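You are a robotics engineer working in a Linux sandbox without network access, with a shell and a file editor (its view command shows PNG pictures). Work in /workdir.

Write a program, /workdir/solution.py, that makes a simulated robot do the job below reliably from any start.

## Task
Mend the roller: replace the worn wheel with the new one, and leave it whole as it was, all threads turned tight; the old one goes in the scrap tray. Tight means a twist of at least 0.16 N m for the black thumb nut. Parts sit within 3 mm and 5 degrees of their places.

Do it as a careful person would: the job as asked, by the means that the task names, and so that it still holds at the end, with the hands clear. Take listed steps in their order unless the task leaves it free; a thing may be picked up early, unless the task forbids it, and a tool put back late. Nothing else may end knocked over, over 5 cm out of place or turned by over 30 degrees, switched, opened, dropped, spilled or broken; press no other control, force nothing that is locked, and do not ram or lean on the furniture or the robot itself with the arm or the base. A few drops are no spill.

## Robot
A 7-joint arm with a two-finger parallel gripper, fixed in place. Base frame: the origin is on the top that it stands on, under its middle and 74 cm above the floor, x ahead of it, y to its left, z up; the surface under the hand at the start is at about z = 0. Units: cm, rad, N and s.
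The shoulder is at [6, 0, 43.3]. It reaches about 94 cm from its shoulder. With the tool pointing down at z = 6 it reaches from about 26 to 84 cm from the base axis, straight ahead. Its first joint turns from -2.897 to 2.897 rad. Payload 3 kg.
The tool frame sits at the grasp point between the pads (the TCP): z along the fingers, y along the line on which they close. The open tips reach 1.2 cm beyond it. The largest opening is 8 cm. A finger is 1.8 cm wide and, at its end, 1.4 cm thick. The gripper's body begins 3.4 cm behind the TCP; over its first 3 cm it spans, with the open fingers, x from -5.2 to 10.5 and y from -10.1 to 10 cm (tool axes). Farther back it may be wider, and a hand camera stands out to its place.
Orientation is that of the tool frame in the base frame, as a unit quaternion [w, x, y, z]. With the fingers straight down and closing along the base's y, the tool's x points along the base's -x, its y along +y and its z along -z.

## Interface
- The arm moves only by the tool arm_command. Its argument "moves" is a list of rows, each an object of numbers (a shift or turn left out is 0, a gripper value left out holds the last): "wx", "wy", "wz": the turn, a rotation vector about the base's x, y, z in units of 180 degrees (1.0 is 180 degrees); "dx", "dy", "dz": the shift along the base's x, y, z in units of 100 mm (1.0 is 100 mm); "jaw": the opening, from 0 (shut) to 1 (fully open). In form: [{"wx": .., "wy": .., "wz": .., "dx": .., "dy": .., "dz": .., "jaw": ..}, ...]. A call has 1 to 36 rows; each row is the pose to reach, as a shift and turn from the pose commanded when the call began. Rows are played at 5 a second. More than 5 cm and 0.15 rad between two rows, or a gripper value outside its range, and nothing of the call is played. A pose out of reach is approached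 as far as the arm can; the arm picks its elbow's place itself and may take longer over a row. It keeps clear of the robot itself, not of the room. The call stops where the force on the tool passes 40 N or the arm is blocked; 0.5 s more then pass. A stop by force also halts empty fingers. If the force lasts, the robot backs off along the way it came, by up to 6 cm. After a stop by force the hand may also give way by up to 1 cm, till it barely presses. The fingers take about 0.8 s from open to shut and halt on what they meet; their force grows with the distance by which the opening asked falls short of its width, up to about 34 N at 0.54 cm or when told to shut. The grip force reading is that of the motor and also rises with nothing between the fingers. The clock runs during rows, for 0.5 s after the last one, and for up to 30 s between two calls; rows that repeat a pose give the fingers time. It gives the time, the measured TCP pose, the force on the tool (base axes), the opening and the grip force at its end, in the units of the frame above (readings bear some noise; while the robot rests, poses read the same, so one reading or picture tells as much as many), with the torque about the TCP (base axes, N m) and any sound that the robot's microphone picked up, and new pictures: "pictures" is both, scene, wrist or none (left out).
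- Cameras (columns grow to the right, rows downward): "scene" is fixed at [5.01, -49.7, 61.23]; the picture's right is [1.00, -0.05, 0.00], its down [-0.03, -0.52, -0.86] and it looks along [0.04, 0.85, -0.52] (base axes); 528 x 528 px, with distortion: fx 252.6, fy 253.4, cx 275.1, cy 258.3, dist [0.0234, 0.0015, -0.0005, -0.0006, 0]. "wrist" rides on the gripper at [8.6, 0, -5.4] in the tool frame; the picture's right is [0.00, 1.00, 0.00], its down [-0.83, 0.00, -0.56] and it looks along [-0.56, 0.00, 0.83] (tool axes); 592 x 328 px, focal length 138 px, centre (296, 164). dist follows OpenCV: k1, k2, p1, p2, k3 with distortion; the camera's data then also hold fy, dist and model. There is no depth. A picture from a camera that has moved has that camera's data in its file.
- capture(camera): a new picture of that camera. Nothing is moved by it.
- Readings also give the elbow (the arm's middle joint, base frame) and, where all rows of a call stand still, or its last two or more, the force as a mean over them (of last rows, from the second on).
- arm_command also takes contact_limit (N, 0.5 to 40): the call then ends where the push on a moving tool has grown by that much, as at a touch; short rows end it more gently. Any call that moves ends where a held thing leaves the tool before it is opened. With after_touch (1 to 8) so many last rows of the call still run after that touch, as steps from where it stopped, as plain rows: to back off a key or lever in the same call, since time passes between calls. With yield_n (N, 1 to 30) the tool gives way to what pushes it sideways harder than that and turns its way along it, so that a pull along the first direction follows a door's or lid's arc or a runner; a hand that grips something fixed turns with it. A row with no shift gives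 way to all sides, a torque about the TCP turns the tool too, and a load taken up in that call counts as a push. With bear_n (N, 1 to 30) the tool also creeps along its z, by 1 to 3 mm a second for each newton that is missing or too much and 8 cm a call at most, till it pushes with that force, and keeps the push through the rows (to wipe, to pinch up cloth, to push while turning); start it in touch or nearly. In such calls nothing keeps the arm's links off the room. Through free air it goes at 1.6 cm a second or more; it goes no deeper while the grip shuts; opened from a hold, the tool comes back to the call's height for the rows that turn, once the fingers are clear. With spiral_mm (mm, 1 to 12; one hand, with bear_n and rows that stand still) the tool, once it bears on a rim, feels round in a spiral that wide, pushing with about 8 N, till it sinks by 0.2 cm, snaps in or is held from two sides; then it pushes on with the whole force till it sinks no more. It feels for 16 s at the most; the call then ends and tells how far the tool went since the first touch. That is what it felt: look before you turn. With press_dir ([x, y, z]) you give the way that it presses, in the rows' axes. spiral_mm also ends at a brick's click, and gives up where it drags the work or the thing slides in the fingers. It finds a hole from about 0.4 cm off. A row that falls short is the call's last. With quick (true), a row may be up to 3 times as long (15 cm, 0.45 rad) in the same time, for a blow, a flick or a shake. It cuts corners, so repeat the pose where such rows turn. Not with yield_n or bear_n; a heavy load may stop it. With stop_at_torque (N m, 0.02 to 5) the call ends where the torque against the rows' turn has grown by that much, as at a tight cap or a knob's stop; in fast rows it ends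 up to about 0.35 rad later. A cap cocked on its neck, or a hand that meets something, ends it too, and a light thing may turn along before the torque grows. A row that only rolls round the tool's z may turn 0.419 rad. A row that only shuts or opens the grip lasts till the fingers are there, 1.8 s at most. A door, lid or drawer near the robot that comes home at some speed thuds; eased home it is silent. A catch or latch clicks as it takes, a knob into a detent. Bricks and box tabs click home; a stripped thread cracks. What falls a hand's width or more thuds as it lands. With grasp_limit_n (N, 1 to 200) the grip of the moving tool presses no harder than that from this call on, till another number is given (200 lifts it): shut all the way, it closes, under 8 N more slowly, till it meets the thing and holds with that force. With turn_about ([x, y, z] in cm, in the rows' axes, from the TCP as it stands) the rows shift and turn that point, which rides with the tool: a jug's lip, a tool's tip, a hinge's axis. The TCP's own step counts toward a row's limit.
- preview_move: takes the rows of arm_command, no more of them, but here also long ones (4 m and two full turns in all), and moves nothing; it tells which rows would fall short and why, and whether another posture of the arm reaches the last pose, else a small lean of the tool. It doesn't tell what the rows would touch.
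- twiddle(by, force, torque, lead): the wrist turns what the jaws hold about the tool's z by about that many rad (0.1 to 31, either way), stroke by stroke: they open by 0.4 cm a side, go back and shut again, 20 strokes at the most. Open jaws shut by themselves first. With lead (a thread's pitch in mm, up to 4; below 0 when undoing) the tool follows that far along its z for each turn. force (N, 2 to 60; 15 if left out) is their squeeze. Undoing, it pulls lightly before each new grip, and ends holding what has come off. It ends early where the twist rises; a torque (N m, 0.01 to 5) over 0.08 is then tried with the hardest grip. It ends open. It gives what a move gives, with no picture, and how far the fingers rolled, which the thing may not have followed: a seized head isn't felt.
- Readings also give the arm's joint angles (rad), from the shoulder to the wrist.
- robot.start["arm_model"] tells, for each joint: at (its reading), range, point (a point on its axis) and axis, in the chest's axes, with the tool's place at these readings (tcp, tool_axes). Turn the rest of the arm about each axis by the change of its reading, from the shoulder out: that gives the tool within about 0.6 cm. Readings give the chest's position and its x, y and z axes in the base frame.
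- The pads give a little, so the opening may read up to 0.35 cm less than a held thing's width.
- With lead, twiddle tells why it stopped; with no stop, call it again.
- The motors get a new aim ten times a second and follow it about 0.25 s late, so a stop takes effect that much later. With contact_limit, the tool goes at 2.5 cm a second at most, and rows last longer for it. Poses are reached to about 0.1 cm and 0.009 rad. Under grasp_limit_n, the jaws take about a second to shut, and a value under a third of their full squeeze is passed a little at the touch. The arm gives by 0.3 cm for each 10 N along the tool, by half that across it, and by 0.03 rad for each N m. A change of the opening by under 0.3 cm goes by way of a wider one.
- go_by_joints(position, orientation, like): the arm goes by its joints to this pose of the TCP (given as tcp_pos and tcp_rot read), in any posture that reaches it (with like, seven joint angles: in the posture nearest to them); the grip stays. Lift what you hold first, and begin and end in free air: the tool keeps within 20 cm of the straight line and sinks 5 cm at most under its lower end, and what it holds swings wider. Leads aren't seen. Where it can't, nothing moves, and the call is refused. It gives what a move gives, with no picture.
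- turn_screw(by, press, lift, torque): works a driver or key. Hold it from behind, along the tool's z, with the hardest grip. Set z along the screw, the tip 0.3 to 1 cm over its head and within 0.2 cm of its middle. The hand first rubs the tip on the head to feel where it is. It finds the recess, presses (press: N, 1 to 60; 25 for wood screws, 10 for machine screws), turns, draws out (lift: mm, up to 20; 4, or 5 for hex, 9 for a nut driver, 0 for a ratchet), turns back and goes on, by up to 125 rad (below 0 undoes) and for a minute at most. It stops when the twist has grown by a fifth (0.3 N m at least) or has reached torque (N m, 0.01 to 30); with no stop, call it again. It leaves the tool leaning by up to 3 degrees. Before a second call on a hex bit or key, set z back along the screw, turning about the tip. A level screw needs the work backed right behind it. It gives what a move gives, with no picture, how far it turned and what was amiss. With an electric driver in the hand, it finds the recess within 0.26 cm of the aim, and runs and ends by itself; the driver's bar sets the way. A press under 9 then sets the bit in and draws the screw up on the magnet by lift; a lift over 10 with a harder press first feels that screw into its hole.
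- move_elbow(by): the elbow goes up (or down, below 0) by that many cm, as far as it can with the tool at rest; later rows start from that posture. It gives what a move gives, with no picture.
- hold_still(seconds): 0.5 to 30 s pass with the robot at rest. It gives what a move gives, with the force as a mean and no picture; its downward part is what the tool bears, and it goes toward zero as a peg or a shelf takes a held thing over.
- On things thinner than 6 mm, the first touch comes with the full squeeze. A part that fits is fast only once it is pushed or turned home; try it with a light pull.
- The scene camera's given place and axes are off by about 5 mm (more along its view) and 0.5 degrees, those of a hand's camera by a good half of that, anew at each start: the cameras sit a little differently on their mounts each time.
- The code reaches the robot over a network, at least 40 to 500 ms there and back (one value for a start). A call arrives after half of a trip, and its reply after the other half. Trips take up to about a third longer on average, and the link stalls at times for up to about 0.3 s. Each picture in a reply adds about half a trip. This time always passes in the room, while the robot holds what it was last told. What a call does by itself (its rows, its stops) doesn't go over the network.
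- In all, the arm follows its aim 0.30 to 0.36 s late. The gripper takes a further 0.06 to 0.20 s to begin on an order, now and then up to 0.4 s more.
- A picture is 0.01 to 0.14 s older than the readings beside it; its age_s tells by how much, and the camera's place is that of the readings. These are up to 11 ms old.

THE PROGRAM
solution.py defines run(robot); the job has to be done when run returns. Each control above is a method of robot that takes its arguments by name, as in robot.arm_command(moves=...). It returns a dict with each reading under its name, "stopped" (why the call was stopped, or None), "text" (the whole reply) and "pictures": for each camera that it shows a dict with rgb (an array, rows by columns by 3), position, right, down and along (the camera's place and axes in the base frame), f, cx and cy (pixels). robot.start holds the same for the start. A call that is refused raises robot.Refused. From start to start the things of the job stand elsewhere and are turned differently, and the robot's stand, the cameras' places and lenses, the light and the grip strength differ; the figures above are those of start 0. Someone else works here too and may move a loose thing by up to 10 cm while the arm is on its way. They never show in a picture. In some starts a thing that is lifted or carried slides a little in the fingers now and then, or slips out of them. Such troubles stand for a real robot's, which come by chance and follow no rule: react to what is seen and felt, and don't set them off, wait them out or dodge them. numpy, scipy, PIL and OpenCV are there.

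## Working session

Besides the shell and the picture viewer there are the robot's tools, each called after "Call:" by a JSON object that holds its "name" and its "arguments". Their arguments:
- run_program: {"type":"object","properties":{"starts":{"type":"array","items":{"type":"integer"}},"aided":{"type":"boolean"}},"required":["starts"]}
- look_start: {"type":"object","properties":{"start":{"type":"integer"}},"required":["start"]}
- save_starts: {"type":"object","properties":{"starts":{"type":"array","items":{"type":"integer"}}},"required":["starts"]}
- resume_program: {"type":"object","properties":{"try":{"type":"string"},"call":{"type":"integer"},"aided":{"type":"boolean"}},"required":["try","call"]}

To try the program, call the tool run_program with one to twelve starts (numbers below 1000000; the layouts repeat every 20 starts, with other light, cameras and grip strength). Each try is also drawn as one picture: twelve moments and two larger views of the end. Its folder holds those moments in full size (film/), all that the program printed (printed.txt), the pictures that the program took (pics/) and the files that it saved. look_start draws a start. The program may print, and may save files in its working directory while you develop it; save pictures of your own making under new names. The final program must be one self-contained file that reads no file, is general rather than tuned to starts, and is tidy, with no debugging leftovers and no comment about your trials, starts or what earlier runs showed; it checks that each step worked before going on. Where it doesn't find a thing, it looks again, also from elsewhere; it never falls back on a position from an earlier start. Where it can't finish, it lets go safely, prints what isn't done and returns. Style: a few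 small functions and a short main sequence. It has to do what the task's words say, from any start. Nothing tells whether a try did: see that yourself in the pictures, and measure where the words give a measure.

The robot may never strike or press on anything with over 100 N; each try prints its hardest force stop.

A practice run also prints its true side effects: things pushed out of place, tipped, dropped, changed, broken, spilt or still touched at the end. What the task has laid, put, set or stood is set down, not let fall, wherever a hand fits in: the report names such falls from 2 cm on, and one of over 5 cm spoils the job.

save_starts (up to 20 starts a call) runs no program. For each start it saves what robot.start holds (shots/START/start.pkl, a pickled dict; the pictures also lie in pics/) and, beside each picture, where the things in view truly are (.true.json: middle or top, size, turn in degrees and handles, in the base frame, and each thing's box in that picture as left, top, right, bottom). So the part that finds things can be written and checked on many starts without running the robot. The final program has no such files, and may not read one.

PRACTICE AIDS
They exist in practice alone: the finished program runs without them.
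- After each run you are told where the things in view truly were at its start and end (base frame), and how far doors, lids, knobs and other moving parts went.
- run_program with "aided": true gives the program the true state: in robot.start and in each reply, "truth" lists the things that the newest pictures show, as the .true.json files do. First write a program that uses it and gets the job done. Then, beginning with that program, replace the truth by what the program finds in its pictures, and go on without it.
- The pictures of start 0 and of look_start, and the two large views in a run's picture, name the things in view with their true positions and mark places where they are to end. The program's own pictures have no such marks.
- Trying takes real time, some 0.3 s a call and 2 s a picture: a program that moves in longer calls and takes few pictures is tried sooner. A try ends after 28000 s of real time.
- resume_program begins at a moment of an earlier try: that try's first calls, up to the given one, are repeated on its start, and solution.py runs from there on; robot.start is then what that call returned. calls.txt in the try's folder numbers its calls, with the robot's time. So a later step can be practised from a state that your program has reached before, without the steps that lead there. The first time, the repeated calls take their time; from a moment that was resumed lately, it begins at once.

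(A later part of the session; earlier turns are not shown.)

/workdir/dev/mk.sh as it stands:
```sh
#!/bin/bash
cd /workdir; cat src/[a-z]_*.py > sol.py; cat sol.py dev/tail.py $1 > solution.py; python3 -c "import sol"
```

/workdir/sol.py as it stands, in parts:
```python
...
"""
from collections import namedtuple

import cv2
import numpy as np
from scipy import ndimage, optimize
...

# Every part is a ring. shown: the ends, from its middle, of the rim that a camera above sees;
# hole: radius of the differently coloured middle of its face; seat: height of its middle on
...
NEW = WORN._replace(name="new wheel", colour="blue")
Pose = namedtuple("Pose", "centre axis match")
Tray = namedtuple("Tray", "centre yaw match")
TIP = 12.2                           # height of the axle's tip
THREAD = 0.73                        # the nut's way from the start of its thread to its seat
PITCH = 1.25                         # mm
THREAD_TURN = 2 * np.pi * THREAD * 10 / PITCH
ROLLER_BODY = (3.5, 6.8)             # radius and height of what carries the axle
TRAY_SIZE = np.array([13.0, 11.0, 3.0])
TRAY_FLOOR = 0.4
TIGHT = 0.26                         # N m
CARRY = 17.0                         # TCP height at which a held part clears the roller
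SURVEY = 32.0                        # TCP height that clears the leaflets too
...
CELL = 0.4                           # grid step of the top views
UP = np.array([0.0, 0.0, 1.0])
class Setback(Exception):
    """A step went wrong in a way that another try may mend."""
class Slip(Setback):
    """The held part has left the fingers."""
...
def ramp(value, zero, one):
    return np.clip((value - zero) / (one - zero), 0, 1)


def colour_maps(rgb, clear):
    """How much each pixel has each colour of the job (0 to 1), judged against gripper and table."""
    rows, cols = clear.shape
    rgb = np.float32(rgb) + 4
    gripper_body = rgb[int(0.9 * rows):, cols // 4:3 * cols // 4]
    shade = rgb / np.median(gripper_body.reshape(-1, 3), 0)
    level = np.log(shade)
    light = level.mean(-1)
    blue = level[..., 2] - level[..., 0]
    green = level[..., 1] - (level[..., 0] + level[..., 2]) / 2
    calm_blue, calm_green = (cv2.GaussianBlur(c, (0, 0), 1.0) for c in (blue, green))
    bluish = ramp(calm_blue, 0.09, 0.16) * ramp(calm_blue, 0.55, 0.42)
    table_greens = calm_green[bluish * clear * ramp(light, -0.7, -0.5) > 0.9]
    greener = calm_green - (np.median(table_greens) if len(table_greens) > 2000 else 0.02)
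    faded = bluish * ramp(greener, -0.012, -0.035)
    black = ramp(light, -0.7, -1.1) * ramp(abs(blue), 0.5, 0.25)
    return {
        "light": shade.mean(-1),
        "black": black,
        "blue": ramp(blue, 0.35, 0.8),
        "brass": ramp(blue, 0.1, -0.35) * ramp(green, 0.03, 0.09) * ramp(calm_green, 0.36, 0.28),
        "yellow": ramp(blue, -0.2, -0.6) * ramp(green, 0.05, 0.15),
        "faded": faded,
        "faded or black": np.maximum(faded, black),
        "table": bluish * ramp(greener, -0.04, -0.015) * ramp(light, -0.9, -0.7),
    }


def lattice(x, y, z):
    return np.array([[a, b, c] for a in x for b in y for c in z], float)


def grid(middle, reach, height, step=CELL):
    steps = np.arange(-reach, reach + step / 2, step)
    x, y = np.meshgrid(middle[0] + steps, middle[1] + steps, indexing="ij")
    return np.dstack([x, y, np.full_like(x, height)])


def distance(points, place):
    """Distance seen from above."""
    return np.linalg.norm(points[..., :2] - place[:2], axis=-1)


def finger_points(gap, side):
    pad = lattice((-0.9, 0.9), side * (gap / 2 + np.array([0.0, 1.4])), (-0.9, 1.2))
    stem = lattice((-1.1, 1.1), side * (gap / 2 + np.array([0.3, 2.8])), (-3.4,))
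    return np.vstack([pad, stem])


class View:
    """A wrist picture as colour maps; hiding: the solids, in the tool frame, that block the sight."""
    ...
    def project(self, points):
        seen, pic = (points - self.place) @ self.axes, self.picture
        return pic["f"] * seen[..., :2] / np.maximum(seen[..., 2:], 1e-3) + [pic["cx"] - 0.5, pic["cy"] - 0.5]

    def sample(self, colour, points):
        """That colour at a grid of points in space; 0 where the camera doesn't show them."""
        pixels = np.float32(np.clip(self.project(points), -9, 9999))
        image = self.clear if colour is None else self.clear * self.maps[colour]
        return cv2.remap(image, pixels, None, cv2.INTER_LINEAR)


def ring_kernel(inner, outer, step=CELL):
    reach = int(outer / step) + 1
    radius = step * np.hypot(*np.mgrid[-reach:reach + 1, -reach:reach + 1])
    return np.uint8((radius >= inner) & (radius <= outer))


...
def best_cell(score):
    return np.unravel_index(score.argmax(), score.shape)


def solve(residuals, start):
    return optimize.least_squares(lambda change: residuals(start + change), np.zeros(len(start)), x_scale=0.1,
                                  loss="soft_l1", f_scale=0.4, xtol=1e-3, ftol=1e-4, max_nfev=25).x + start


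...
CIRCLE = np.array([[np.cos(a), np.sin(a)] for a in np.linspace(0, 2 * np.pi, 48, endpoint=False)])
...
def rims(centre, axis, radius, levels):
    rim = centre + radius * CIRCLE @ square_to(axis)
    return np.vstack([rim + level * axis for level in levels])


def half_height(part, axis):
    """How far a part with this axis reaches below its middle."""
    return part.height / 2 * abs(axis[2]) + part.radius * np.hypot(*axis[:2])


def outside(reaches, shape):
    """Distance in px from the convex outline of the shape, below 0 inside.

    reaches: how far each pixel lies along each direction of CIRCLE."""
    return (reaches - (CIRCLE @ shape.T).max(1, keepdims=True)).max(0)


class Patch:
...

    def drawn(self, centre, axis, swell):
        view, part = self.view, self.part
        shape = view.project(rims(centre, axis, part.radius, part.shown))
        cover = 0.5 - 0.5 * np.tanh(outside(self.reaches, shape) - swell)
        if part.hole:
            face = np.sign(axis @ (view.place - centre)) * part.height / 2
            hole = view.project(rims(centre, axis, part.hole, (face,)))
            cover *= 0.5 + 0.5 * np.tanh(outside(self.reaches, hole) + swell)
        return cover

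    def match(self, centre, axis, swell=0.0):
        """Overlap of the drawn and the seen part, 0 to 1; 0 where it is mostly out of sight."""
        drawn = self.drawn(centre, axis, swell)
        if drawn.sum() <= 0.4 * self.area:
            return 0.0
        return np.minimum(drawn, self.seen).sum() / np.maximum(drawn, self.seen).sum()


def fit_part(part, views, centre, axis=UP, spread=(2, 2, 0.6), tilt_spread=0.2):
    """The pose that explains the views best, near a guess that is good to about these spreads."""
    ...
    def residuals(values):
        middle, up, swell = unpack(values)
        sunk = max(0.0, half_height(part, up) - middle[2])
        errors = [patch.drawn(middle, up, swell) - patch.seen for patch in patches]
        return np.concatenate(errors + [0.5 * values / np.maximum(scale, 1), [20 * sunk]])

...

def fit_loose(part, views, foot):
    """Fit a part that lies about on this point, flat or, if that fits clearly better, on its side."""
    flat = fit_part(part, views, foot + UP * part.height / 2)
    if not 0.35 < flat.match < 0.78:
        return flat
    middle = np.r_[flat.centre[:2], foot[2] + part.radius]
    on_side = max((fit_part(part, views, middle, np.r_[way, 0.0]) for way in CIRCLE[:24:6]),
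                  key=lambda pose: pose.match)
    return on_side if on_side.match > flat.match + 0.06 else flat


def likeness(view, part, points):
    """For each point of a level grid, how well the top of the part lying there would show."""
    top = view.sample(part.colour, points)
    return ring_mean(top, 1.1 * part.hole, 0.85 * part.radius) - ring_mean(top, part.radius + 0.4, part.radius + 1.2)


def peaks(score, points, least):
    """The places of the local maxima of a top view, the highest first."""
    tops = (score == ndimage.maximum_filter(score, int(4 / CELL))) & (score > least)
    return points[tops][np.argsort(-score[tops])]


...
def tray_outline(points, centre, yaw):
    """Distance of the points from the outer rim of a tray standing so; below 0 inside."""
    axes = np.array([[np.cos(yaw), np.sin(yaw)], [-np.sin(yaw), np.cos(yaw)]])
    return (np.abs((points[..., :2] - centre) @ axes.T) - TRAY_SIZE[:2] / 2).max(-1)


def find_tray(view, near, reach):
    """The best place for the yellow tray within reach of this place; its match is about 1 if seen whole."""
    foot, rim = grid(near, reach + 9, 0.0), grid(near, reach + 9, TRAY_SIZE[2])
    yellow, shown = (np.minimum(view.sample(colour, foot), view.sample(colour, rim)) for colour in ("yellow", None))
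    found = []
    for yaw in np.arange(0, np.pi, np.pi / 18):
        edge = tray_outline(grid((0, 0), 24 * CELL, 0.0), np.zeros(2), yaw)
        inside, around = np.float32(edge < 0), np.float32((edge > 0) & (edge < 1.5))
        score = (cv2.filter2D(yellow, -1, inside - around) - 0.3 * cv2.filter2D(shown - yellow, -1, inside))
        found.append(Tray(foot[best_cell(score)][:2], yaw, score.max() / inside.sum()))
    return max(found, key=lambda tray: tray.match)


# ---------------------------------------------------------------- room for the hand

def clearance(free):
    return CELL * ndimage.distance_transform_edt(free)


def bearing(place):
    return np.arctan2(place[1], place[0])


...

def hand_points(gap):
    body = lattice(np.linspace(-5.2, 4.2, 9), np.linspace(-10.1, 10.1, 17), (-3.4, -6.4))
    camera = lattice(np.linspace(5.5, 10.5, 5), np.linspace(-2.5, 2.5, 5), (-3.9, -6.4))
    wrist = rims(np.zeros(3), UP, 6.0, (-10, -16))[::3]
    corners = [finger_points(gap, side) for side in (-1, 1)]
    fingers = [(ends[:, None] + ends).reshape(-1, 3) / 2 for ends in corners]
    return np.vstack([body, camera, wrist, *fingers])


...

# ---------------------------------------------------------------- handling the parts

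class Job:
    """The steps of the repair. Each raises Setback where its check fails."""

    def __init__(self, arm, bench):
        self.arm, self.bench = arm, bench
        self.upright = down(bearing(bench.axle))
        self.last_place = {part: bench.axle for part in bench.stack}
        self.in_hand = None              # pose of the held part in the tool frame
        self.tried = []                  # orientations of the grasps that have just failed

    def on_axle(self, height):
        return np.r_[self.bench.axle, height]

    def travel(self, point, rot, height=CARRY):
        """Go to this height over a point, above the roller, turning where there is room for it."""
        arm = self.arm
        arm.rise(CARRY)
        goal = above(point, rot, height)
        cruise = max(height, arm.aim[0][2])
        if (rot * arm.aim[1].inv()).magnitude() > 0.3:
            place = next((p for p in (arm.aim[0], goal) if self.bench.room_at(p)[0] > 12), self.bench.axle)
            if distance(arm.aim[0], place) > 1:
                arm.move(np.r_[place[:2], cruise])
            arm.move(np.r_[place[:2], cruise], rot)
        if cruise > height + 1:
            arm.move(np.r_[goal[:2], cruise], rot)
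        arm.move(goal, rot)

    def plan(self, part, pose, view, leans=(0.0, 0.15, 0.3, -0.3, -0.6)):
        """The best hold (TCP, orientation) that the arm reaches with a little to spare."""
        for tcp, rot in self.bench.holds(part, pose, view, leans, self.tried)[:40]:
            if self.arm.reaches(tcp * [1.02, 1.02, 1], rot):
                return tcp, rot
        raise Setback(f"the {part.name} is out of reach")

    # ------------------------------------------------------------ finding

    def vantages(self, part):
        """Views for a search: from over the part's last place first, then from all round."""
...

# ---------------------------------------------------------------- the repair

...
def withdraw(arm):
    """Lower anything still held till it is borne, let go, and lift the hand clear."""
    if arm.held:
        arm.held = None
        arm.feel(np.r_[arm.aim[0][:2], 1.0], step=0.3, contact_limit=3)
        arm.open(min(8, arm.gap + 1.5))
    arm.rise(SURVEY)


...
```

View /workdir/v/a.png

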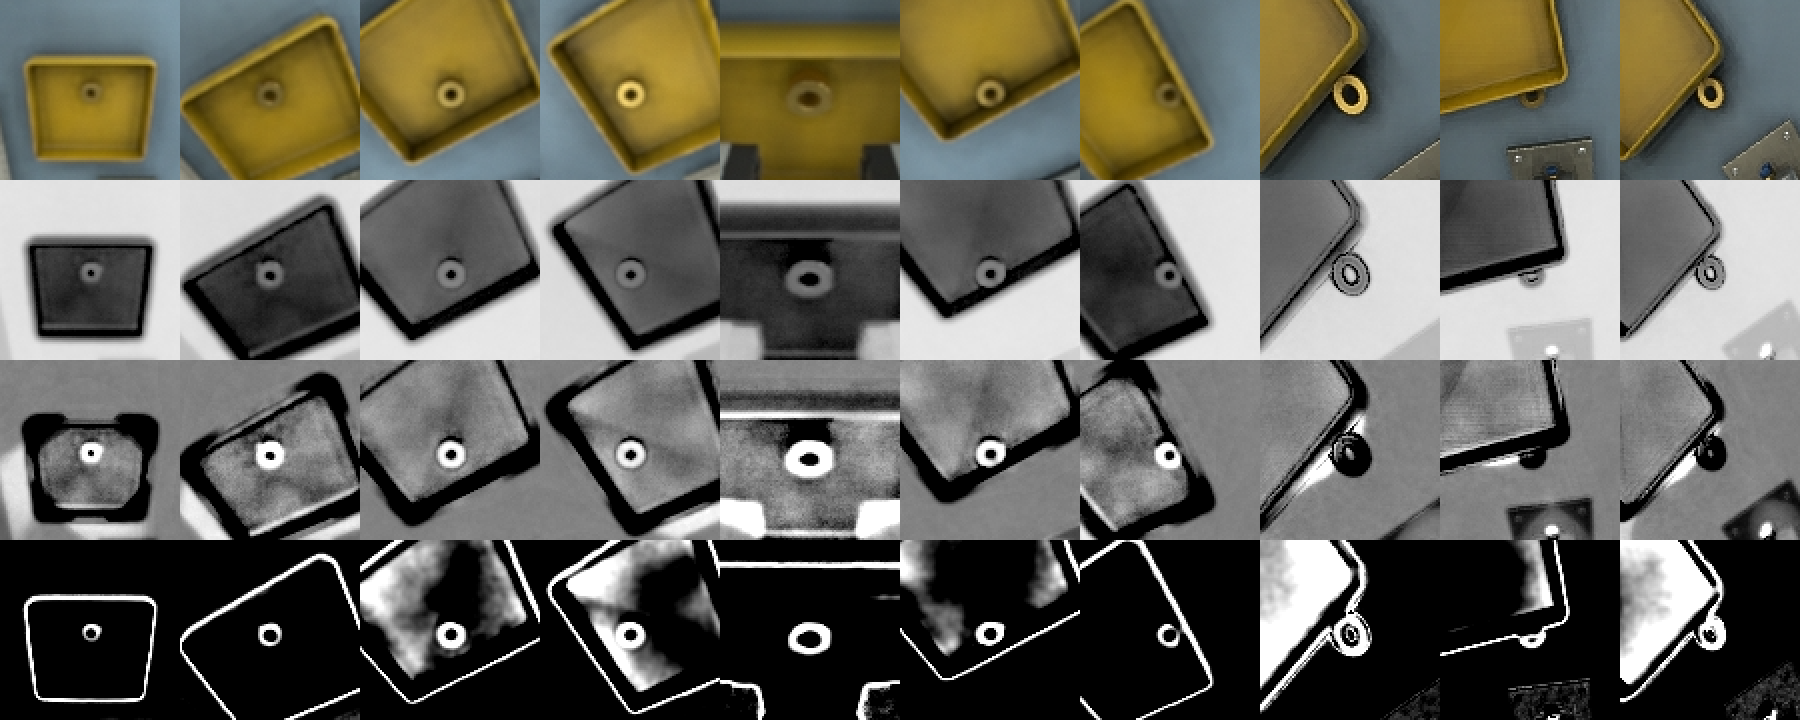

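```bash
cd /workdir && cp -r src src_v1 && python3 - <<'EOF'
import re
def sub(f,a,b):
    s=open(f).read(); assert s.count(a)==1,(f,a,s.count(a)); open(f,'w').write(s.replace(a,b))
f='src/a_head.py'
s=open(f).read()
a=s.index('# Every part is a ring'); b=s.index('NEW = ')
s=s[:a]+'''# Every part is a ring. foot: radius of its lower end (the nut has a hub there); shown: the ends,
# from its middle, of the rim that a camera sees; hole: radius of the differently coloured middle
# of its face; seat: height of its middle on the roller; grip: how far over its middle it is held.
Part = namedtuple("Part", "name colour radius foot height shown hole seat grip")
NUT = Part("thumb nut", "black", 1.5, 0.7, 1.4, (-0.25, 0.65), 0.0, 11.6, 0.75)
COLLAR = Part("brass collar", "brass", 1.1, 1.1, 1.2, (-0.42, 0.6), 0.0, 10.2, 0.8)
WORN = Part("worn wheel", "faded or black", 2.6, 2.6, 2.6, (-1.15, 1.3), 1.3, 8.3, 1.05)
'''+s[b:]
open(f,'w').write(s)
f='src/b_view.py'
sub(f,'''    black = ramp(light''','''    odd = abs(blue + 2.5 - cv2.medianBlur(np.uint8(np.clip(80 * (blue + 2.5), 0, 255)), 61) / 80)
    black = ramp(light''')
sub(f,'''ramp(calm_green, 0.36, 0.28),''','''ramp(calm_green, 0.36, 0.28) * ramp(odd, 0.12, 0.28),''')
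f='src/c_fit.py'
sub(f,'''def half_height(part, axis):
    """How far a part with this axis reaches below its middle."""
    return part.height / 2 * abs(axis[2]) + part.radius * np.hypot(*axis[:2])
''','''def depth(part, axis):
    """How far a part with this axis reaches below its middle."""
    edges = (part.radius, part.height / 2), (part.radius, part.shown[0]), (part.foot, -part.height / 2)
    return max(radius * np.hypot(*axis[:2]) - level * axis[2] for radius, level in edges)


def underside(part, pose):
    return pose.centre[2] - depth(part, pose.axis)


def tilt(part, axis, up=UP):
    """The angle by which a part is off its right way up; only the nut has a wrong one."""
    cosine = up @ axis
    return np.arccos(np.clip(cosine if part == NUT else abs(cosine), -1, 1))
''')
s=open(f).read()
a=s.index('    def drawn(self'); b=s.index('    def match(self')
s=s[:a]+'''    def drawn(self, centre, axis, swell):
        def cover(radius, levels, margin):
            shape = self.view.project(rims(centre, axis, radius, levels))
            return 0.5 - 0.5 * np.tanh(outside(self.reaches, shape) - margin)

        part = self.part
        drawn = cover(part.radius, part.shown, swell)
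        if part.foot < part.radius:
            drawn = np.maximum(drawn, cover(part.foot, (-part.height / 2, 0.0), swell))
        if part.hole:
            drawn *= 1 - cover(part.hole, [np.sign(axis @ (self.view.place - centre)) * part.height / 2], -swell)
        return drawn

'''+s[b:]
s=s.replace("half_height(part, up) - middle[2]","depth(part, up) - middle[2]")
a=s.index('def fit_loose'); b=s.index('def likeness')
s=s[:a]+'''def fit_loose(part, views, foot):
    """Fit a part that lies about on this point: flat, on its side or upside down."""
    axes = [UP] + [np.r_[way, 0.0] for way in CIRCLE[:24:6]]
    if part == NUT:
        axes += [-axis for axis in axes]
    poses = [fit_part(part, views, foot + UP * depth(part, axis), axis) for axis in axes]
    return max(poses, key=lambda pose: pose.match + 0.04 * abs(pose.axis[2])
               - 0.15 * abs(underside(part, pose) - foot[2]))


'''+s[b:]
a=s.index('def find_tray')
s=s[:a]+'''def find_tray(view, near, reach):
    """The best place for the yellow tray within reach of this place; its match is about 1 if seen whole."""
    foot, rim = grid(near, reach + 9, 0.0), grid(near, reach + 9, TRAY_SIZE[2])
    yellow, shown = (np.minimum(view.sample(colour, foot), view.sample(colour, rim)) for colour in ("yellow", None))
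    found = []
    for yaw in np.arange(0, np.pi, np.pi / 18):
        edge = tray_outline(grid((0, 0), 24 * CELL, 0.0), np.zeros(2), yaw)
        inside, around = np.float32(edge < 0), np.float32((edge > 0) & (edge < 1.5))
        score = (cv2.filter2D(yellow, -1, inside - around) - 0.3 * cv2.filter2D(shown - yellow, -1, inside))
        found.append(Tray(foot[best_cell(score)][:2], yaw, score.max() / inside.sum()))
    tray = max(found, key=lambda tray: tray.match)
    edge = (abs(tray_outline(foot, tray.centre, tray.yaw)) < 2) & (shown > 0.9)

    def misses(change):
        outline = tray_outline(foot[edge], tray.centre + change[:2], tray.yaw + change[2] / 6)
        return np.r_[0.5 - 0.5 * np.tanh(outline / 0.3) - yellow[edge], 0.3 * change]

    change = solve(misses, np.zeros(3))
    return Tray(tray.centre + change[:2], tray.yaw + change[2] / 6, tray.match)


'''
open(f,'w').write(s)
EOF
cat > src/d_bench.py <<'EOF'
# ---------------------------------------------------------------- room for the hand

def clearance(free):
    return CELL * ndimage.distance_transform_edt(free)


def bearing(place):
    return np.arctan2(place[1], place[0])


def at_height(place, height):
    return np.r_[place[:2], height]


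def down(yaw, lean=0.0):
    """Fingers down, their tips leaning toward yaw; the camera is on the side away from yaw."""
    return Rotation.from_euler("yz", [np.pi - lean, yaw])


def erect(rot):
    """This orientation without its lean."""
    return down(bearing(rot.apply([0, 1, 0])) - np.pi / 2)


def hand_points(gap):
    palm = lattice(np.linspace(-3, 3, 6), np.linspace(-10.1, 10.1, 17), [-3.4])
    body = lattice(np.linspace(-5.2, 4.2, 9), np.linspace(-10.1, 10.1, 17), (-4.4, -6.4))
    camera = lattice(np.linspace(5.5, 10.5, 5), np.linspace(-2.5, 2.5, 5), (-3.9, -6.4))
    wrist = rims(np.zeros(3), UP, 6.0, (-10, -16, -22, -28))[::3]
    corners = [finger_points(gap, side) for side in (-1, 1)]
    fingers = [(ends[:, None] + ends).reshape(-1, 3) / 2 for ends in corners]
    return np.vstack([palm, body, camera, wrist, *fingers])


def opening(part):
    return 2 * part.radius + 1.6


def grasp_point(part, pose, rot, offset):
    """The TCP that takes the part this far off the pads' middle, the tips just off what it lies on."""
    tcp, fingers = pose.centre - rot.apply([offset, 0, part.grip]), rot.apply(UP)
    tips = (tcp + rot.apply(finger_points(0.0, 1)))[:, 2].min()
    return tcp + fingers / fingers[2] * max(0.0, max(0.0, underside(part, pose)) + 0.25 - tips)


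def rest_point(part, held, rot, foot):
    """The TCP at which a part, whose pose in the tool frame is held, stands on this point."""
    return foot + UP * depth(part, rot.apply(held.axis)) - rot.apply(held.centre)


def cheapest_first(ways):
    return [way[1:] for way in sorted(ways, key=lambda way: way[0])]


TURNS = np.arange(-12, 12) * np.pi / 12          # of the hand, from facing away from the base
GRASP_LEANS = (0.0, 0.2, 0.4, -0.3, -0.6, -0.8)
REST_LEANS = np.arange(-21, 7) * 0.05
REST_UPS = np.array([down(0.0, lean).inv().apply(UP) for lean in REST_LEANS])


class Bench:
    """What stands round the roller. room: how far each place is from walls, leaflets and edges."""

    def __init__(self, views, axle, tray):
        self.axle, self.tray, self.stack = axle, tray, [WORN, COLLAR, NUT]
        self.points = grid(axle, 52, 0.0)
        bare = np.max([view.sample("table", self.points) for view in views], 0) > 0.5
        patches, _ = ndimage.label(cv2.morphologyEx(np.uint8(bare), cv2.MORPH_OPEN, ring_kernel(0, 0.9)))
        bare = patches == np.bincount(patches[patches > 0], minlength=2).argmax()
        low = bare | (distance(self.points, axle) < 7) | (tray_outline(self.points, tray.centre, tray.yaw) < 1)
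        self.room = clearance(clearance(~low) < 7) - 7
        self.handy = 22 - abs(distance(self.points, np.zeros(2)) - 54)
        self.yard = self.free_place(bare, axle, 9)
        self.look_alikes = {part: self.coloured_like(part, views) for part in self.stack}

    def coloured_like(self, part, views):
        """Top view of what has the colour of a part that is still on the roller."""
        seen, shown = (sum(view.sample(colour, self.points + UP) for view in views) for colour in (part.colour, None))
        alike = (seen > 0.5 * shown + 0.2) & (distance(self.points, self.axle) > 8)
        return clearance(~alike) < 1.2

    def room_at(self, points):
        cells = (np.atleast_2d(points)[:, :2] - self.points[0, 0, :2]) / CELL
        return ndimage.map_coordinates(self.room, cells.T, order=1, mode="nearest")

    def free_place(self, bare, near, wanted):
        """A place of bare table, near this one, where the hand can work all round."""
        space = np.minimum.reduce([clearance(bare), self.room - 7, distance(self.points, self.axle) - 10, self.handy])
        best = best_cell(np.minimum(space, wanted) - 0.3 * distance(self.points, near))
        if space[best] < 3:
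            raise Setback("there is no free place on the table")
        return self.points[best]

    def turning_place(self, near):
        """The nearest place over which the hand can turn and lean."""
        away = np.where((self.room > 11.5) & (self.handy > 4), distance(self.points, near), np.inf)
        return near if away.min() < 1 else self.points[best_cell(-away)]

    def crowding(self, tcp, rot, gap, view):
        """A cost for the hand coming near to what stands here, or down on what the view shows lying about."""
        points = tcp + rot.apply(hand_points(gap))
        out, z = distance(points, self.axle), points[:, 2]
        roller = [ROLLER_BODY, (0.5, TIP)] + [(part.radius, part.seat + part.height / 2) for part in self.stack]
        overlaps = [np.minimum(radius - out, top - z) for radius, top in roller]
        rim = 0.2 - abs(tray_outline(points, self.tray.centre, self.tray.yaw) + 0.2)
        overlaps += [np.minimum(rim, TRAY_SIZE[2] - z), 1 - np.minimum(0.15 * z, 1.5) - self.room_at(points)]
        tips = np.array([tcp + rot.apply(finger_points(gap, side)[1:8:2]) for side in (-1, 1)])
        under_tips = np.mean(view.sample(None, tips) - view.sample("table", tips) + 3 * view.sample("blue", tips))
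        ground = points[None] * [1, 1, 0] + UP
        under_body = (view.sample(None, ground) - view.sample("table", ground))[0] @ ((z < 3.6) & (distance(points, tcp) > 5.5))
        return sum(max(0.0, overlap.max() + 1) ** 2 for overlap in overlaps) + 0.4 * under_tips + 0.1 * under_body

    def holds(self, part, pose, view, tried):
        """All ways (TCP, orientation) to take a part from this pose and get it level, the best first."""
        ways = []
        for turn, lean in product(TURNS, GRASP_LEANS):
            rot = down(bearing(pose.centre) + turn, lean)
            axis = rot.inv().apply(pose.axis)
            failed = sum((rot * old.inv()).magnitude() < 0.5 for old in tried)
            cost = 8 * axis[1] ** 2 + 3 * tilt(part, axis, REST_UPS).min() + 0.5 * failed
            cost += 1.2 * abs(lean) + 0.05 * abs(turn)
            tcps = {offset: grasp_point(part, pose, rot, offset) for offset in (0.0, -0.5, 0.5)}
            ways.append(cheapest_first((cost + 0.6 * abs(offset) + 2.5 * (pose.centre - tcp) @ rot.apply(UP)
                                        + self.crowding(tcp, rot, opening(part), view),) * 2 + (tcp, rot)
                                       for offset, tcp in tcps.items())[0])
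        return cheapest_first(ways)

    def rests(self, part, held, foot, view):
        """All ways (TCP, orientation) to set a held part on this point as level as may be, the best first."""
        hand, ways = hand_points(opening(part)), []
        for lean in REST_LEANS[np.argsort(tilt(part, held.axis, REST_UPS))]:
            rot = down(0.0, lean)
            if (rest_point(part, held, rot, np.zeros(3)) + rot.apply(hand))[:, 2].min() > -0.4:
                break
        for turn in TURNS:
            rot = down(bearing(foot) + turn, lean)
            tcp = rest_point(part, held, rot, foot)
            ways.append((self.crowding(tcp, rot, opening(part), view) + 0.05 * abs(turn), tcp, rot))
        return cheapest_first(ways)


EOF
python3 - <<'EOF'
def sub(f,a,b):
    s=open(f).read(); assert s.count(a)==1,(f,a,s.count(a)); open(f,'w').write(s.replace(a,b))
sub('/workdir/src/a_head.py','from collections import namedtuple\n','from collections import namedtuple\nfrom functools import lru_cache\nfrom itertools import product\n')
sub('/workdir/src/d_bench.py','def hand_points','@lru_cache\ndef hand_points')
sub('/workdir/src/d_bench.py','''            tcps = {offset: grasp_point(part, pose, rot, offset) for offset in (0.0, -0.5, 0.5)}
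            ways.append(cheapest_first((cost + 0.6 * abs(offset) + 2.5 * (pose.centre - tcp) @ rot.apply(UP)
                                        + self.crowding(tcp, rot, opening(part), view),) * 2 + (tcp, rot)
                                       for offset, tcp in tcps.items())[0])
''','''            placings = []
            for offset in (0.0, -0.5, 0.5):
                tcp = grasp_point(part, pose, rot, offset)
                weak = 0.6 * abs(offset) + 2.5 * (pose.centre - tcp) @ rot.apply(UP)
                placings.append((cost + weak + self.crowding(tcp, rot, opening(part), view), tcp, rot))
            ways.append(min(placings, key=lambda way: way[0]))
''')
EOF
cat > src/e_arm.py <<'EOF'
# ---------------------------------------------------------------- the arm

class Arm:
    """Moves to poses of the base frame, and notices when what it holds is gone. aim: the commanded pose."""

    def __init__(self, robot):
        self.robot, self.held = robot, None
        self.read(robot.start)
        self.roll_middle = np.mean(robot.start["arm_model"]["range"][-1])
        camera = robot.start["pictures"]["wrist"]["position"]
        self.mount = np.r_[self.rot.inv().apply(camera - self.pos), 0, 0, 0]

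    def read(self, reply, aim=None):
        """Take in a reply; aim: the pose now commanded, if the call has run as it was given."""
        self.reply, self.stopped, self.gap = reply, reply["stopped"] or "", reply["finger_gap"]
        self.pos = np.array(reply["tcp_pos"], float)
        self.rot = Rotation.from_quat(np.roll(reply["tcp_rot"], -1))
        if aim is not None and "on the row's line" in self.stopped:
            way = aim[0] - self.aim[0]
            self.aim = self.aim[0] + way * (way @ (self.pos - self.aim[0])) / max(way @ way, 1e-9), self.aim[1]
        elif aim is None or self.stopped or "out of reach" in reply["text"]:
            self.aim = self.pos, self.rot
        else:
            self.aim = aim
        if self.held and ("left the tool" in self.stopped or not self.has(self.held)):
            part, self.held = self.held, None
            raise Slip(f"the {part.name} left the fingers")

    def has(self, part):
        return abs(self.gap + 0.1 - 2 * part.radius) < 0.5 and self.reply["grip_force"] > 5

    def path(self, stops, step, turn_step=0.13):
        """Poses from the commanded one through these stops, round the way that the wrist can turn."""
        poses, roll = [], self.reply["joint angles"][-1]
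        for (start, start_rot), (pos, rot) in zip([self.aim] + stops, stops):
            change = rot * start_rot.inv()
            spin = 2 * np.arctan2(*change.as_quat()[2:])
            roll += bearing(pos) - bearing(start) - spin
            whole_turns = 2 * np.pi * np.round((roll - self.roll_middle) / (2 * np.pi))
            spin, roll = spin + whole_turns, roll - whole_turns
            swing = (Rotation.from_rotvec(-spin * UP) * change).as_rotvec()
            count = int(max(np.linalg.norm(pos - start) / step, (abs(spin) + np.linalg.norm(swing)) / turn_step)) + 1
            poses += [(start + (pos - start) * t, Rotation.from_rotvec(spin * t * UP) * Rotation.from_rotvec(swing * t)
                       * start_rot) for t in np.arange(1, count + 1) / count]
        return poses

    def rows(self, poses):
        start, start_rot = self.aim
        return [dict(zip(("dx", "dy", "dz", "wx", "wy", "wz"),
                         map(float, np.r_[(pos - start) / 10, (rot * start_rot.inv()).as_rotvec() / np.pi])))
                for pos, rot in poses]

    def reaches(self, stops):
        return "every row is in reach" in self.robot.preview_move(moves=self.rows(self.path(stops, 15.0, 0.5)))["text"]

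    def feel(self, pos, rot=None, step=3.0, **options):
        """Move straight to a pose; tell whether something stopped the tool on the way."""
        poses = self.path([(pos, self.aim[1] if rot is None else rot)], step)
        poses += poses[-1:] * 2
        while poses:
            leg, poses = poses[:23], poses[23:]
            self.read(self.robot.arm_command(moves=self.rows(leg), **options), leg[-1])
            if self.aim is not leg[-1]:
                break
        return bool(self.stopped)

    def move(self, pos, rot=None, step=3.0, **options):
        """Move through free air. A slow move that ends off its aim shows that the aim has drifted."""
        if self.feel(pos, rot, step, **options):
            raise Setback(f"the hand was stopped: {self.stopped}")
        miss = np.linalg.norm(self.pos - pos)
        if miss > (0.18 if step <= 0.5 else 0.8):
            self.aim = self.pos, self.aim[1]
        if miss > 0.8 or (rot is not None and (rot * self.rot.inv()).magnitude() > 0.1):
            raise Setback("the hand fell short of its aim")

    def rise(self, height, **options):
        if self.aim[0][2] < height - 0.1:
            self.move(at_height(self.aim[0], height), **options)

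    def untwist(self, place):
        """If the wrist has turned over, go by the joints to the usual posture, high over this place."""
        if abs(self.reply["joint angles"][4]) > 2.3:
            self.feel(self.aim[0] + 8 * UP)
            self.read(self.robot.go_by_joints(position=at_height(place, SURVEY).tolist(),
                                              orientation=np.roll(down(bearing(place)).as_quat(), 1).tolist(),
                                              like=[float(bearing(place)), 0.2, 0.0, 2.2, 0.0, 0.7, 0.0]))

    def work(self, control, **options):
        """Run a control that moves the tool by itself; gives the reason why it stopped."""
        self.read(control(**options))
        return self.stopped

    def open(self, gap):
        self.held = None
        self.read(self.robot.arm_command(moves=[{"jaw": min(1.0, gap / 8)}]), self.aim)

    def close_on(self, part):
        self.read(self.robot.arm_command(moves=[{"jaw": 0.0}], grasp_limit_n=25), self.aim)
        if self.stopped or not self.has(part):
            self.open(opening(part))
            raise Setback(f"the fingers missed the {part.name}")
        self.held = part

    def look(self):
        hiding = [finger_points(self.gap, side) for side in (-1, 1)]
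        if self.held:
            hiding.append(rims(np.zeros(3), UP, self.held.radius + 0.6, (-0.3, self.held.height + 0.8)))
        picture = self.robot.capture(camera="wrist")["pictures"]["wrist"]
        return View(picture, self.pos, self.rot, self.mount, hiding)

    def look_from(self, place, height, turn=0.0):
        self.move(at_height(place, height), down(bearing(place) + turn))
        return self.look()


EOF
python3 - <<'EOF'
s=open('/workdir/src/f_job.py').read()
a=s.index('# ---------------------------------------------------------------- handling the parts'); b=s.index('# ---------------------------------------------------------------- the repair')
new='''# ---------------------------------------------------------------- handling the parts

class Job:
    """The steps of the repair. Each raises Setback where its check fails."""

    def __init__(self, arm, bench):
        self.arm, self.bench = arm, bench
        self.upright = down(bearing(bench.axle))
        self.last_place = {part: bench.axle for part in (NUT, COLLAR, WORN, NEW)}
        self.in_hand = None              # pose of the held part in the tool frame
        self.tried = []                  # orientations of the grasps that have just failed

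    def on_axle(self, height):
        return at_height(self.bench.axle, height)

    def route(self, place, rot, height):
        """The stops on the way to this height over a place: above the roller, turning where there is room."""
        start, start_rot = self.arm.aim
        stops = [(start, start_rot), (place, rot)]
        if (rot * start_rot.inv()).magnitude() > 0.05:
            first, second = self.bench.turning_place(start), self.bench.turning_place(place)
            stops[1:1] = [(first, start_rot), (first, erect(start_rot)), (second, erect(rot)), (second, rot)]
        cruise = max(CARRY, height, start[2])
        stops = [(at_height(pos, cruise), turned) for pos, turned in stops] + [(at_height(place, height), rot)]
        return [(pos, turned) for (pos, turned), before in zip(stops, [self.arm.aim] + stops)
                if np.linalg.norm(pos - before[0]) > 0.1 or (turned * before[1].inv()).magnitude() > 0.005]

    def travel(self, place, rot, height=CARRY):
        for stop in self.route(place, rot, height):
            self.arm.move(*stop)

    def look_at(self, place, height=CARRY, turn=0.0):
        place = self.bench.turning_place(place)
        self.travel(place, down(bearing(place) + turn), height)
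        return self.arm.look()

    def first_in_reach(self, ways):
        """The first of these poses (TCP, orientation) that the arm reaches with a little to spare."""
        for tcp, rot in ways[:60]:
            if self.arm.reaches(self.route(1.015 * tcp, rot, tcp[2])):
                return tcp, rot
        raise Setback("the place is out of reach")

    # ------------------------------------------------------------ finding

    def vantages(self, part):
        """Views for a search: from over the part's last place first, then from all round."""
        bench, last = self.bench, self.last_place[part]
        yield self.look_at(last)
        for place, height in ((last, 24), (bench.yard, 24), (bench.axle, SURVEY), (bench.tray.centre, 24)):
            for turn in (0.0, 1.6, 3.1, -1.6):
                yield self.look_at(place, height, turn)

    def footings(self, part, view):
        """Points on which the view suggests that the part lies: on the table, then on the roller."""
        bench, last = self.bench, self.last_place[part]
        tops = bench.points + UP * (part.height + 0.2)
        score = likeness(view, part, tops) - 0.005 * distance(tops, last)
        score[(bench.room < 0.3) | bench.look_alikes.get(part, False)] = 0
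        feet = [at_height(top, 0.0) for top in peaks(score, tops, 0.15)[:4]]
        for level in (ROLLER_BODY[1], COLLAR.seat, TIP - 0.8):
            tops = grid(bench.axle, 6, level + part.height)
            score = likeness(view, part, tops) * (distance(tops, bench.axle) < 3)
            feet += [at_height(top, level) for top in peaks(score, tops, 0.3)]
        return feet

    def inspect(self, part, foot, view):
        """Look at a place from side after side; gives the pose that two views agree on best, and these."""
        found = []
        for turn in (1.6, 3.1, -1.6, 0.0):
            views = [view, self.look_at(foot, CARRY, turn)]
            found.append((fit_loose(part, views, foot), views))
            view = views[1]
            if found[-1][0].match > 0.7:
                break
        return max(found, key=lambda pair: pair[0].match)

    def find(self, part):
        """The part's pose and the views that show it."""
        for view in self.vantages(part):
            guesses = [(fit_part(part, [view], foot + UP * part.height / 2), foot) for foot in self.footings(part, view)]
            for guess, foot in sorted(guesses, key=lambda pair: -pair[0].match)[:3]:
                if guess.match > 0.45:
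                    pose, views = self.inspect(part, at_height(guess.centre, foot[2]), view)
                    if pose.match > 0.5:
                        self.last_place[part] = pose.centre
                        return pose, views
        raise Setback(f"the {part.name} is nowhere to be seen")

    # ------------------------------------------------------------ taking

    def grip(self, part, pose):
        """Shut the fingers, which centre the part between them, and note how it sits."""
        self.arm.close_on(part)
        to_tool, unmoved = self.arm.rot.inv(), np.array([1, 0, 1])
        flat = abs(pose.axis[2]) > (0.998 if part.hole else 0.96)
        axis = to_tool.apply(np.sign(pose.axis[2]) * UP if flat else pose.axis) * unmoved
        self.in_hand = Pose(to_tool.apply(pose.centre - self.arm.pos) * unmoved, axis / np.linalg.norm(axis), 1.0)
        self.tried = []

    def pick_up(self, part, pose, views):
        """Take a loose part, after a last look from close by."""
        arm = self.arm
        tcp, rot = self.first_in_reach(self.bench.holds(part, pose, views[-1], self.tried))
        offset = rot.inv().apply(pose.centre - tcp)[0]
        self.tried.append(rot)
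        self.travel(tcp, rot)
        arm.open(opening(part))
        arm.move(tcp + 4 * UP, contact_limit=8)
        close = arm.look()
        seen = fit_part(part, views + [close], pose.centre, pose.axis, (0.5, 0.5, 0.5))
        if seen.match > 0.6:
            pose = seen
        elif close.sample("table", grid(pose.centre, 0.6 * part.radius, pose.centre[2], 0.2)).mean() > 0.25:
            raise Setback(f"the {part.name} is no longer where it lay")
        tcp = grasp_point(part, pose, rot, offset)
        arm.move(tcp + 3 * UP, step=0.5, contact_limit=8)
        if arm.feel(tcp, step=0.3, contact_limit=5):
            if arm.pos[2] > tcp[2] + 0.45:
                raise Setback(f"the fingers met something beside the {part.name}")
            arm.rise(arm.pos[2] + 0.25)
        self.grip(part, pose)
        arm.rise(tcp[2] + 3, step=1.0)

    def unscrew(self):
        for _ in range(8):
            said = self.arm.work(self.arm.robot.twiddle, by=-31, force=20, lead=-PITCH)
            if "come off" in said:
                return
            if said:
                raise Setback(f"unscrewing stopped: {said}")
        raise Setback("the nut does not come off")

    def take_off(self, part, middle):
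        """Draw a part, whose middle is at this height, off the axle; the nut is unscrewed first."""
        arm = self.arm
        self.travel(self.bench.axle, self.upright)
        arm.open(opening(part) + 0.6)
        arm.move(self.on_axle(middle + part.grip + 2), contact_limit=8)
        arm.move(self.on_axle(middle + part.grip), step=0.4, contact_limit=8)
        self.bench.stack = [other for other in self.bench.stack if other != part]
        if part == NUT:
            self.unscrew()
            middle = arm.pos[2] - part.grip
        self.grip(part, Pose(self.on_axle(middle), UP, 1.0))
        arm.move(self.on_axle(TIP + part.height / 2 + part.grip + 1), step=0.5, contact_limit=20)

    def fetch(self, part):
        """Take the part from wherever it is. Held aslant, it is put down flatter and taken anew."""
        if part in self.bench.stack:
            return self.take_off(part, part.seat)
        for _ in range(5):
            pose, views = self.find(part)
            if distance(pose.centre, self.bench.axle) < 0.6 and pose.centre[2] > ROLLER_BODY[1]:
                return self.take_off(part, max(part.seat, pose.centre[2]))
            self.pick_up(part, pose, views)
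            if tilt(part, self.upright.apply(self.in_hand.axis)) < 0.07:
                return None
            self.park(part)
        raise Setback(f"the {part.name} does not come to lie flat")

    # ------------------------------------------------------------ putting

    def hover(self, part, foot, view):
        """Bring the held part over this point; gives the TCP at which it will stand on it."""
        tcp, rot = self.first_in_reach(self.bench.rests(part, self.in_hand, foot, view))
        self.travel(tcp, rot)
        self.arm.move(tcp + 5 * UP, contact_limit=5)
        return tcp

    def set_down(self, part, tcp):
        """Lower the held part till it touches, with the TCP about here, and let go."""
        arm = self.arm
        arm.move(tcp + 1.6 * UP, step=0.5, contact_limit=5)
        if not arm.feel(tcp - 1.5 * UP, step=0.2, contact_limit=3):
            raise Setback(f"nothing bears the {part.name}")
        self.last_place[part] = arm.pos + arm.rot.apply(self.in_hand.centre)
        arm.open(2 * part.radius + 1.2)
        arm.rise(arm.pos[2] + 4, step=1.0)

    def park(self, part):
        """Set the held part down on bare table."""
        bench = self.bench
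        view = self.look_at(bench.yard)
        place = bench.free_place(view.sample("table", bench.points) > 0.5, bench.yard, 5.5)
        self.set_down(part, self.hover(part, place, view))

    def note_tray(self, view):
        """Note where the view shows the tray; tell whether it has been moved."""
        before, tray = self.bench.tray, find_tray(view, self.bench.tray.centre, 14)
        if tray.match < 0.2:
            raise Setback("the scrap tray is out of sight")
        self.bench.tray = tray
        return distance(tray.centre, before.centre) > 1

    def is_scrapped(self, view):
        tray = self.bench.tray
        tops = grid(tray.centre, 10, TRAY_FLOOR + WORN.height)
        return np.max(likeness(view, WORN, tops) * (tray_outline(tops, tray.centre, tray.yaw) < -2)) > 0.4

    def scrap(self, part):
        """Set the held wheel down in the middle of the tray, and see that it lies there."""
        for _ in range(4):
            view = self.look_at(self.bench.axle, 24)
            self.note_tray(view)
            tcp = self.hover(part, at_height(self.bench.tray.centre, TRAY_FLOOR), view)
            if not self.note_tray(self.arm.look()):
                self.set_down(part, tcp)
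                if self.is_scrapped(self.arm.look()):
                    return
                break
        raise Setback(f"the {part.name} is not lying in the tray")

    def slide_on(self, part, middle):
        """Bring the held part over the axle and feel it down till its middle is at this height."""
        arm, rot = self.arm, self.upright
        home = rest_point(part, self.in_hand, rot, self.on_axle(middle - part.height / 2))
        self.travel(home, rot)
        arm.move(rest_point(part, self.in_hand, rot, self.on_axle(TIP + 0.9)), step=0.5)
        arm.feel(home - 0.6 * UP, step=0.2, contact_limit=3)
        for attempt, width in enumerate((2.5, 3, 5, 7, 3)):
            if arm.pos[2] < home[2] + 0.5 and (attempt > 0 or part != NUT):
                break
            arm.work(arm.robot.arm_command, moves=[{}] * 3, bear_n=8, spiral_mm=width)
        if abs(arm.pos[2] - home[2]) > 0.5 or distance(arm.pos, home) > 0.9:
            raise Setback(f"the {part.name} does not go on the axle as it should")
        self.last_place[part] = self.bench.axle
        arm.open(opening(part))

    def tighten(self):
        """Run the nut down its thread till the twist is reached, and once more to be sure."""
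        arm, turned, stops = self.arm, 0.0, 0
        for lift in (0.8, 0.0):
            arm.move(self.on_axle(NUT.seat + THREAD + NUT.grip + lift), step=0.3)
        while stops < 2:
            said = arm.work(arm.robot.twiddle, by=2 if stops else 31, force=20, lead=PITCH, torque=TIGHT)
            turned += abs(arm.reply["fingers rolled"])
            stops = stops + 1 if "rose to the torque" in said else 0
            if (said and not stops) or turned > 2 * THREAD_TURN:
                raise Setback("the nut does not take on its thread")

    def mount(self, part):
        """Put the held part on the axle, the nut tight, and see that it sits at its height."""
        self.slide_on(part, part.seat + (THREAD if part == NUT else 0.0))
        if part == NUT:
            self.tighten()
        self.arm.move(self.on_axle(14.5), step=0.5)
        pose = fit_part(part, [self.arm.look()], self.on_axle(part.seat), UP, (0.02, 0.02, 1.0), 0.01)
        if pose.match < 0.4 or not -0.5 < pose.centre[2] - part.seat < 0.3:
            raise Setback(f"the {part.name} is not in its seat")
        self.bench.stack.append(part)

    # ------------------------------------------------------------ whole steps

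    def clear_hand(self):
        self.arm.untwist(self.bench.yard)
        self.arm.rise(CARRY, step=1.5)
        if self.arm.held:
            self.park(self.arm.held)

    def shift(self, part, deliver):
        try:
            self.clear_hand()
            self.fetch(part)
            deliver(self, part)
        except Slip:
            self.last_place[part] = self.arm.pos
            self.arm.open(opening(part))
            self.arm.robot.hold_still(seconds=2)
            raise

    def confirm_scrap(self):
        """See that the worn wheel still lies in the tray, and put it back if it does not."""
        self.clear_hand()
        view = self.look_at(self.bench.tray.centre, SURVEY)
        self.note_tray(view)
        if not self.is_scrapped(view):
            self.shift(WORN, Job.scrap)


'''
s=s[:a]+new+s[b:]
s=s.replace("arm.feel(np.r_[arm.aim[0][:2], 1.0]","arm.feel(at_height(arm.aim[0], 1.0)")
open('/workdir/src/f_job.py','w').write(s)
EOF
dev/mk.sh && wc -l sol.py
```

```text
973 sol.py
```

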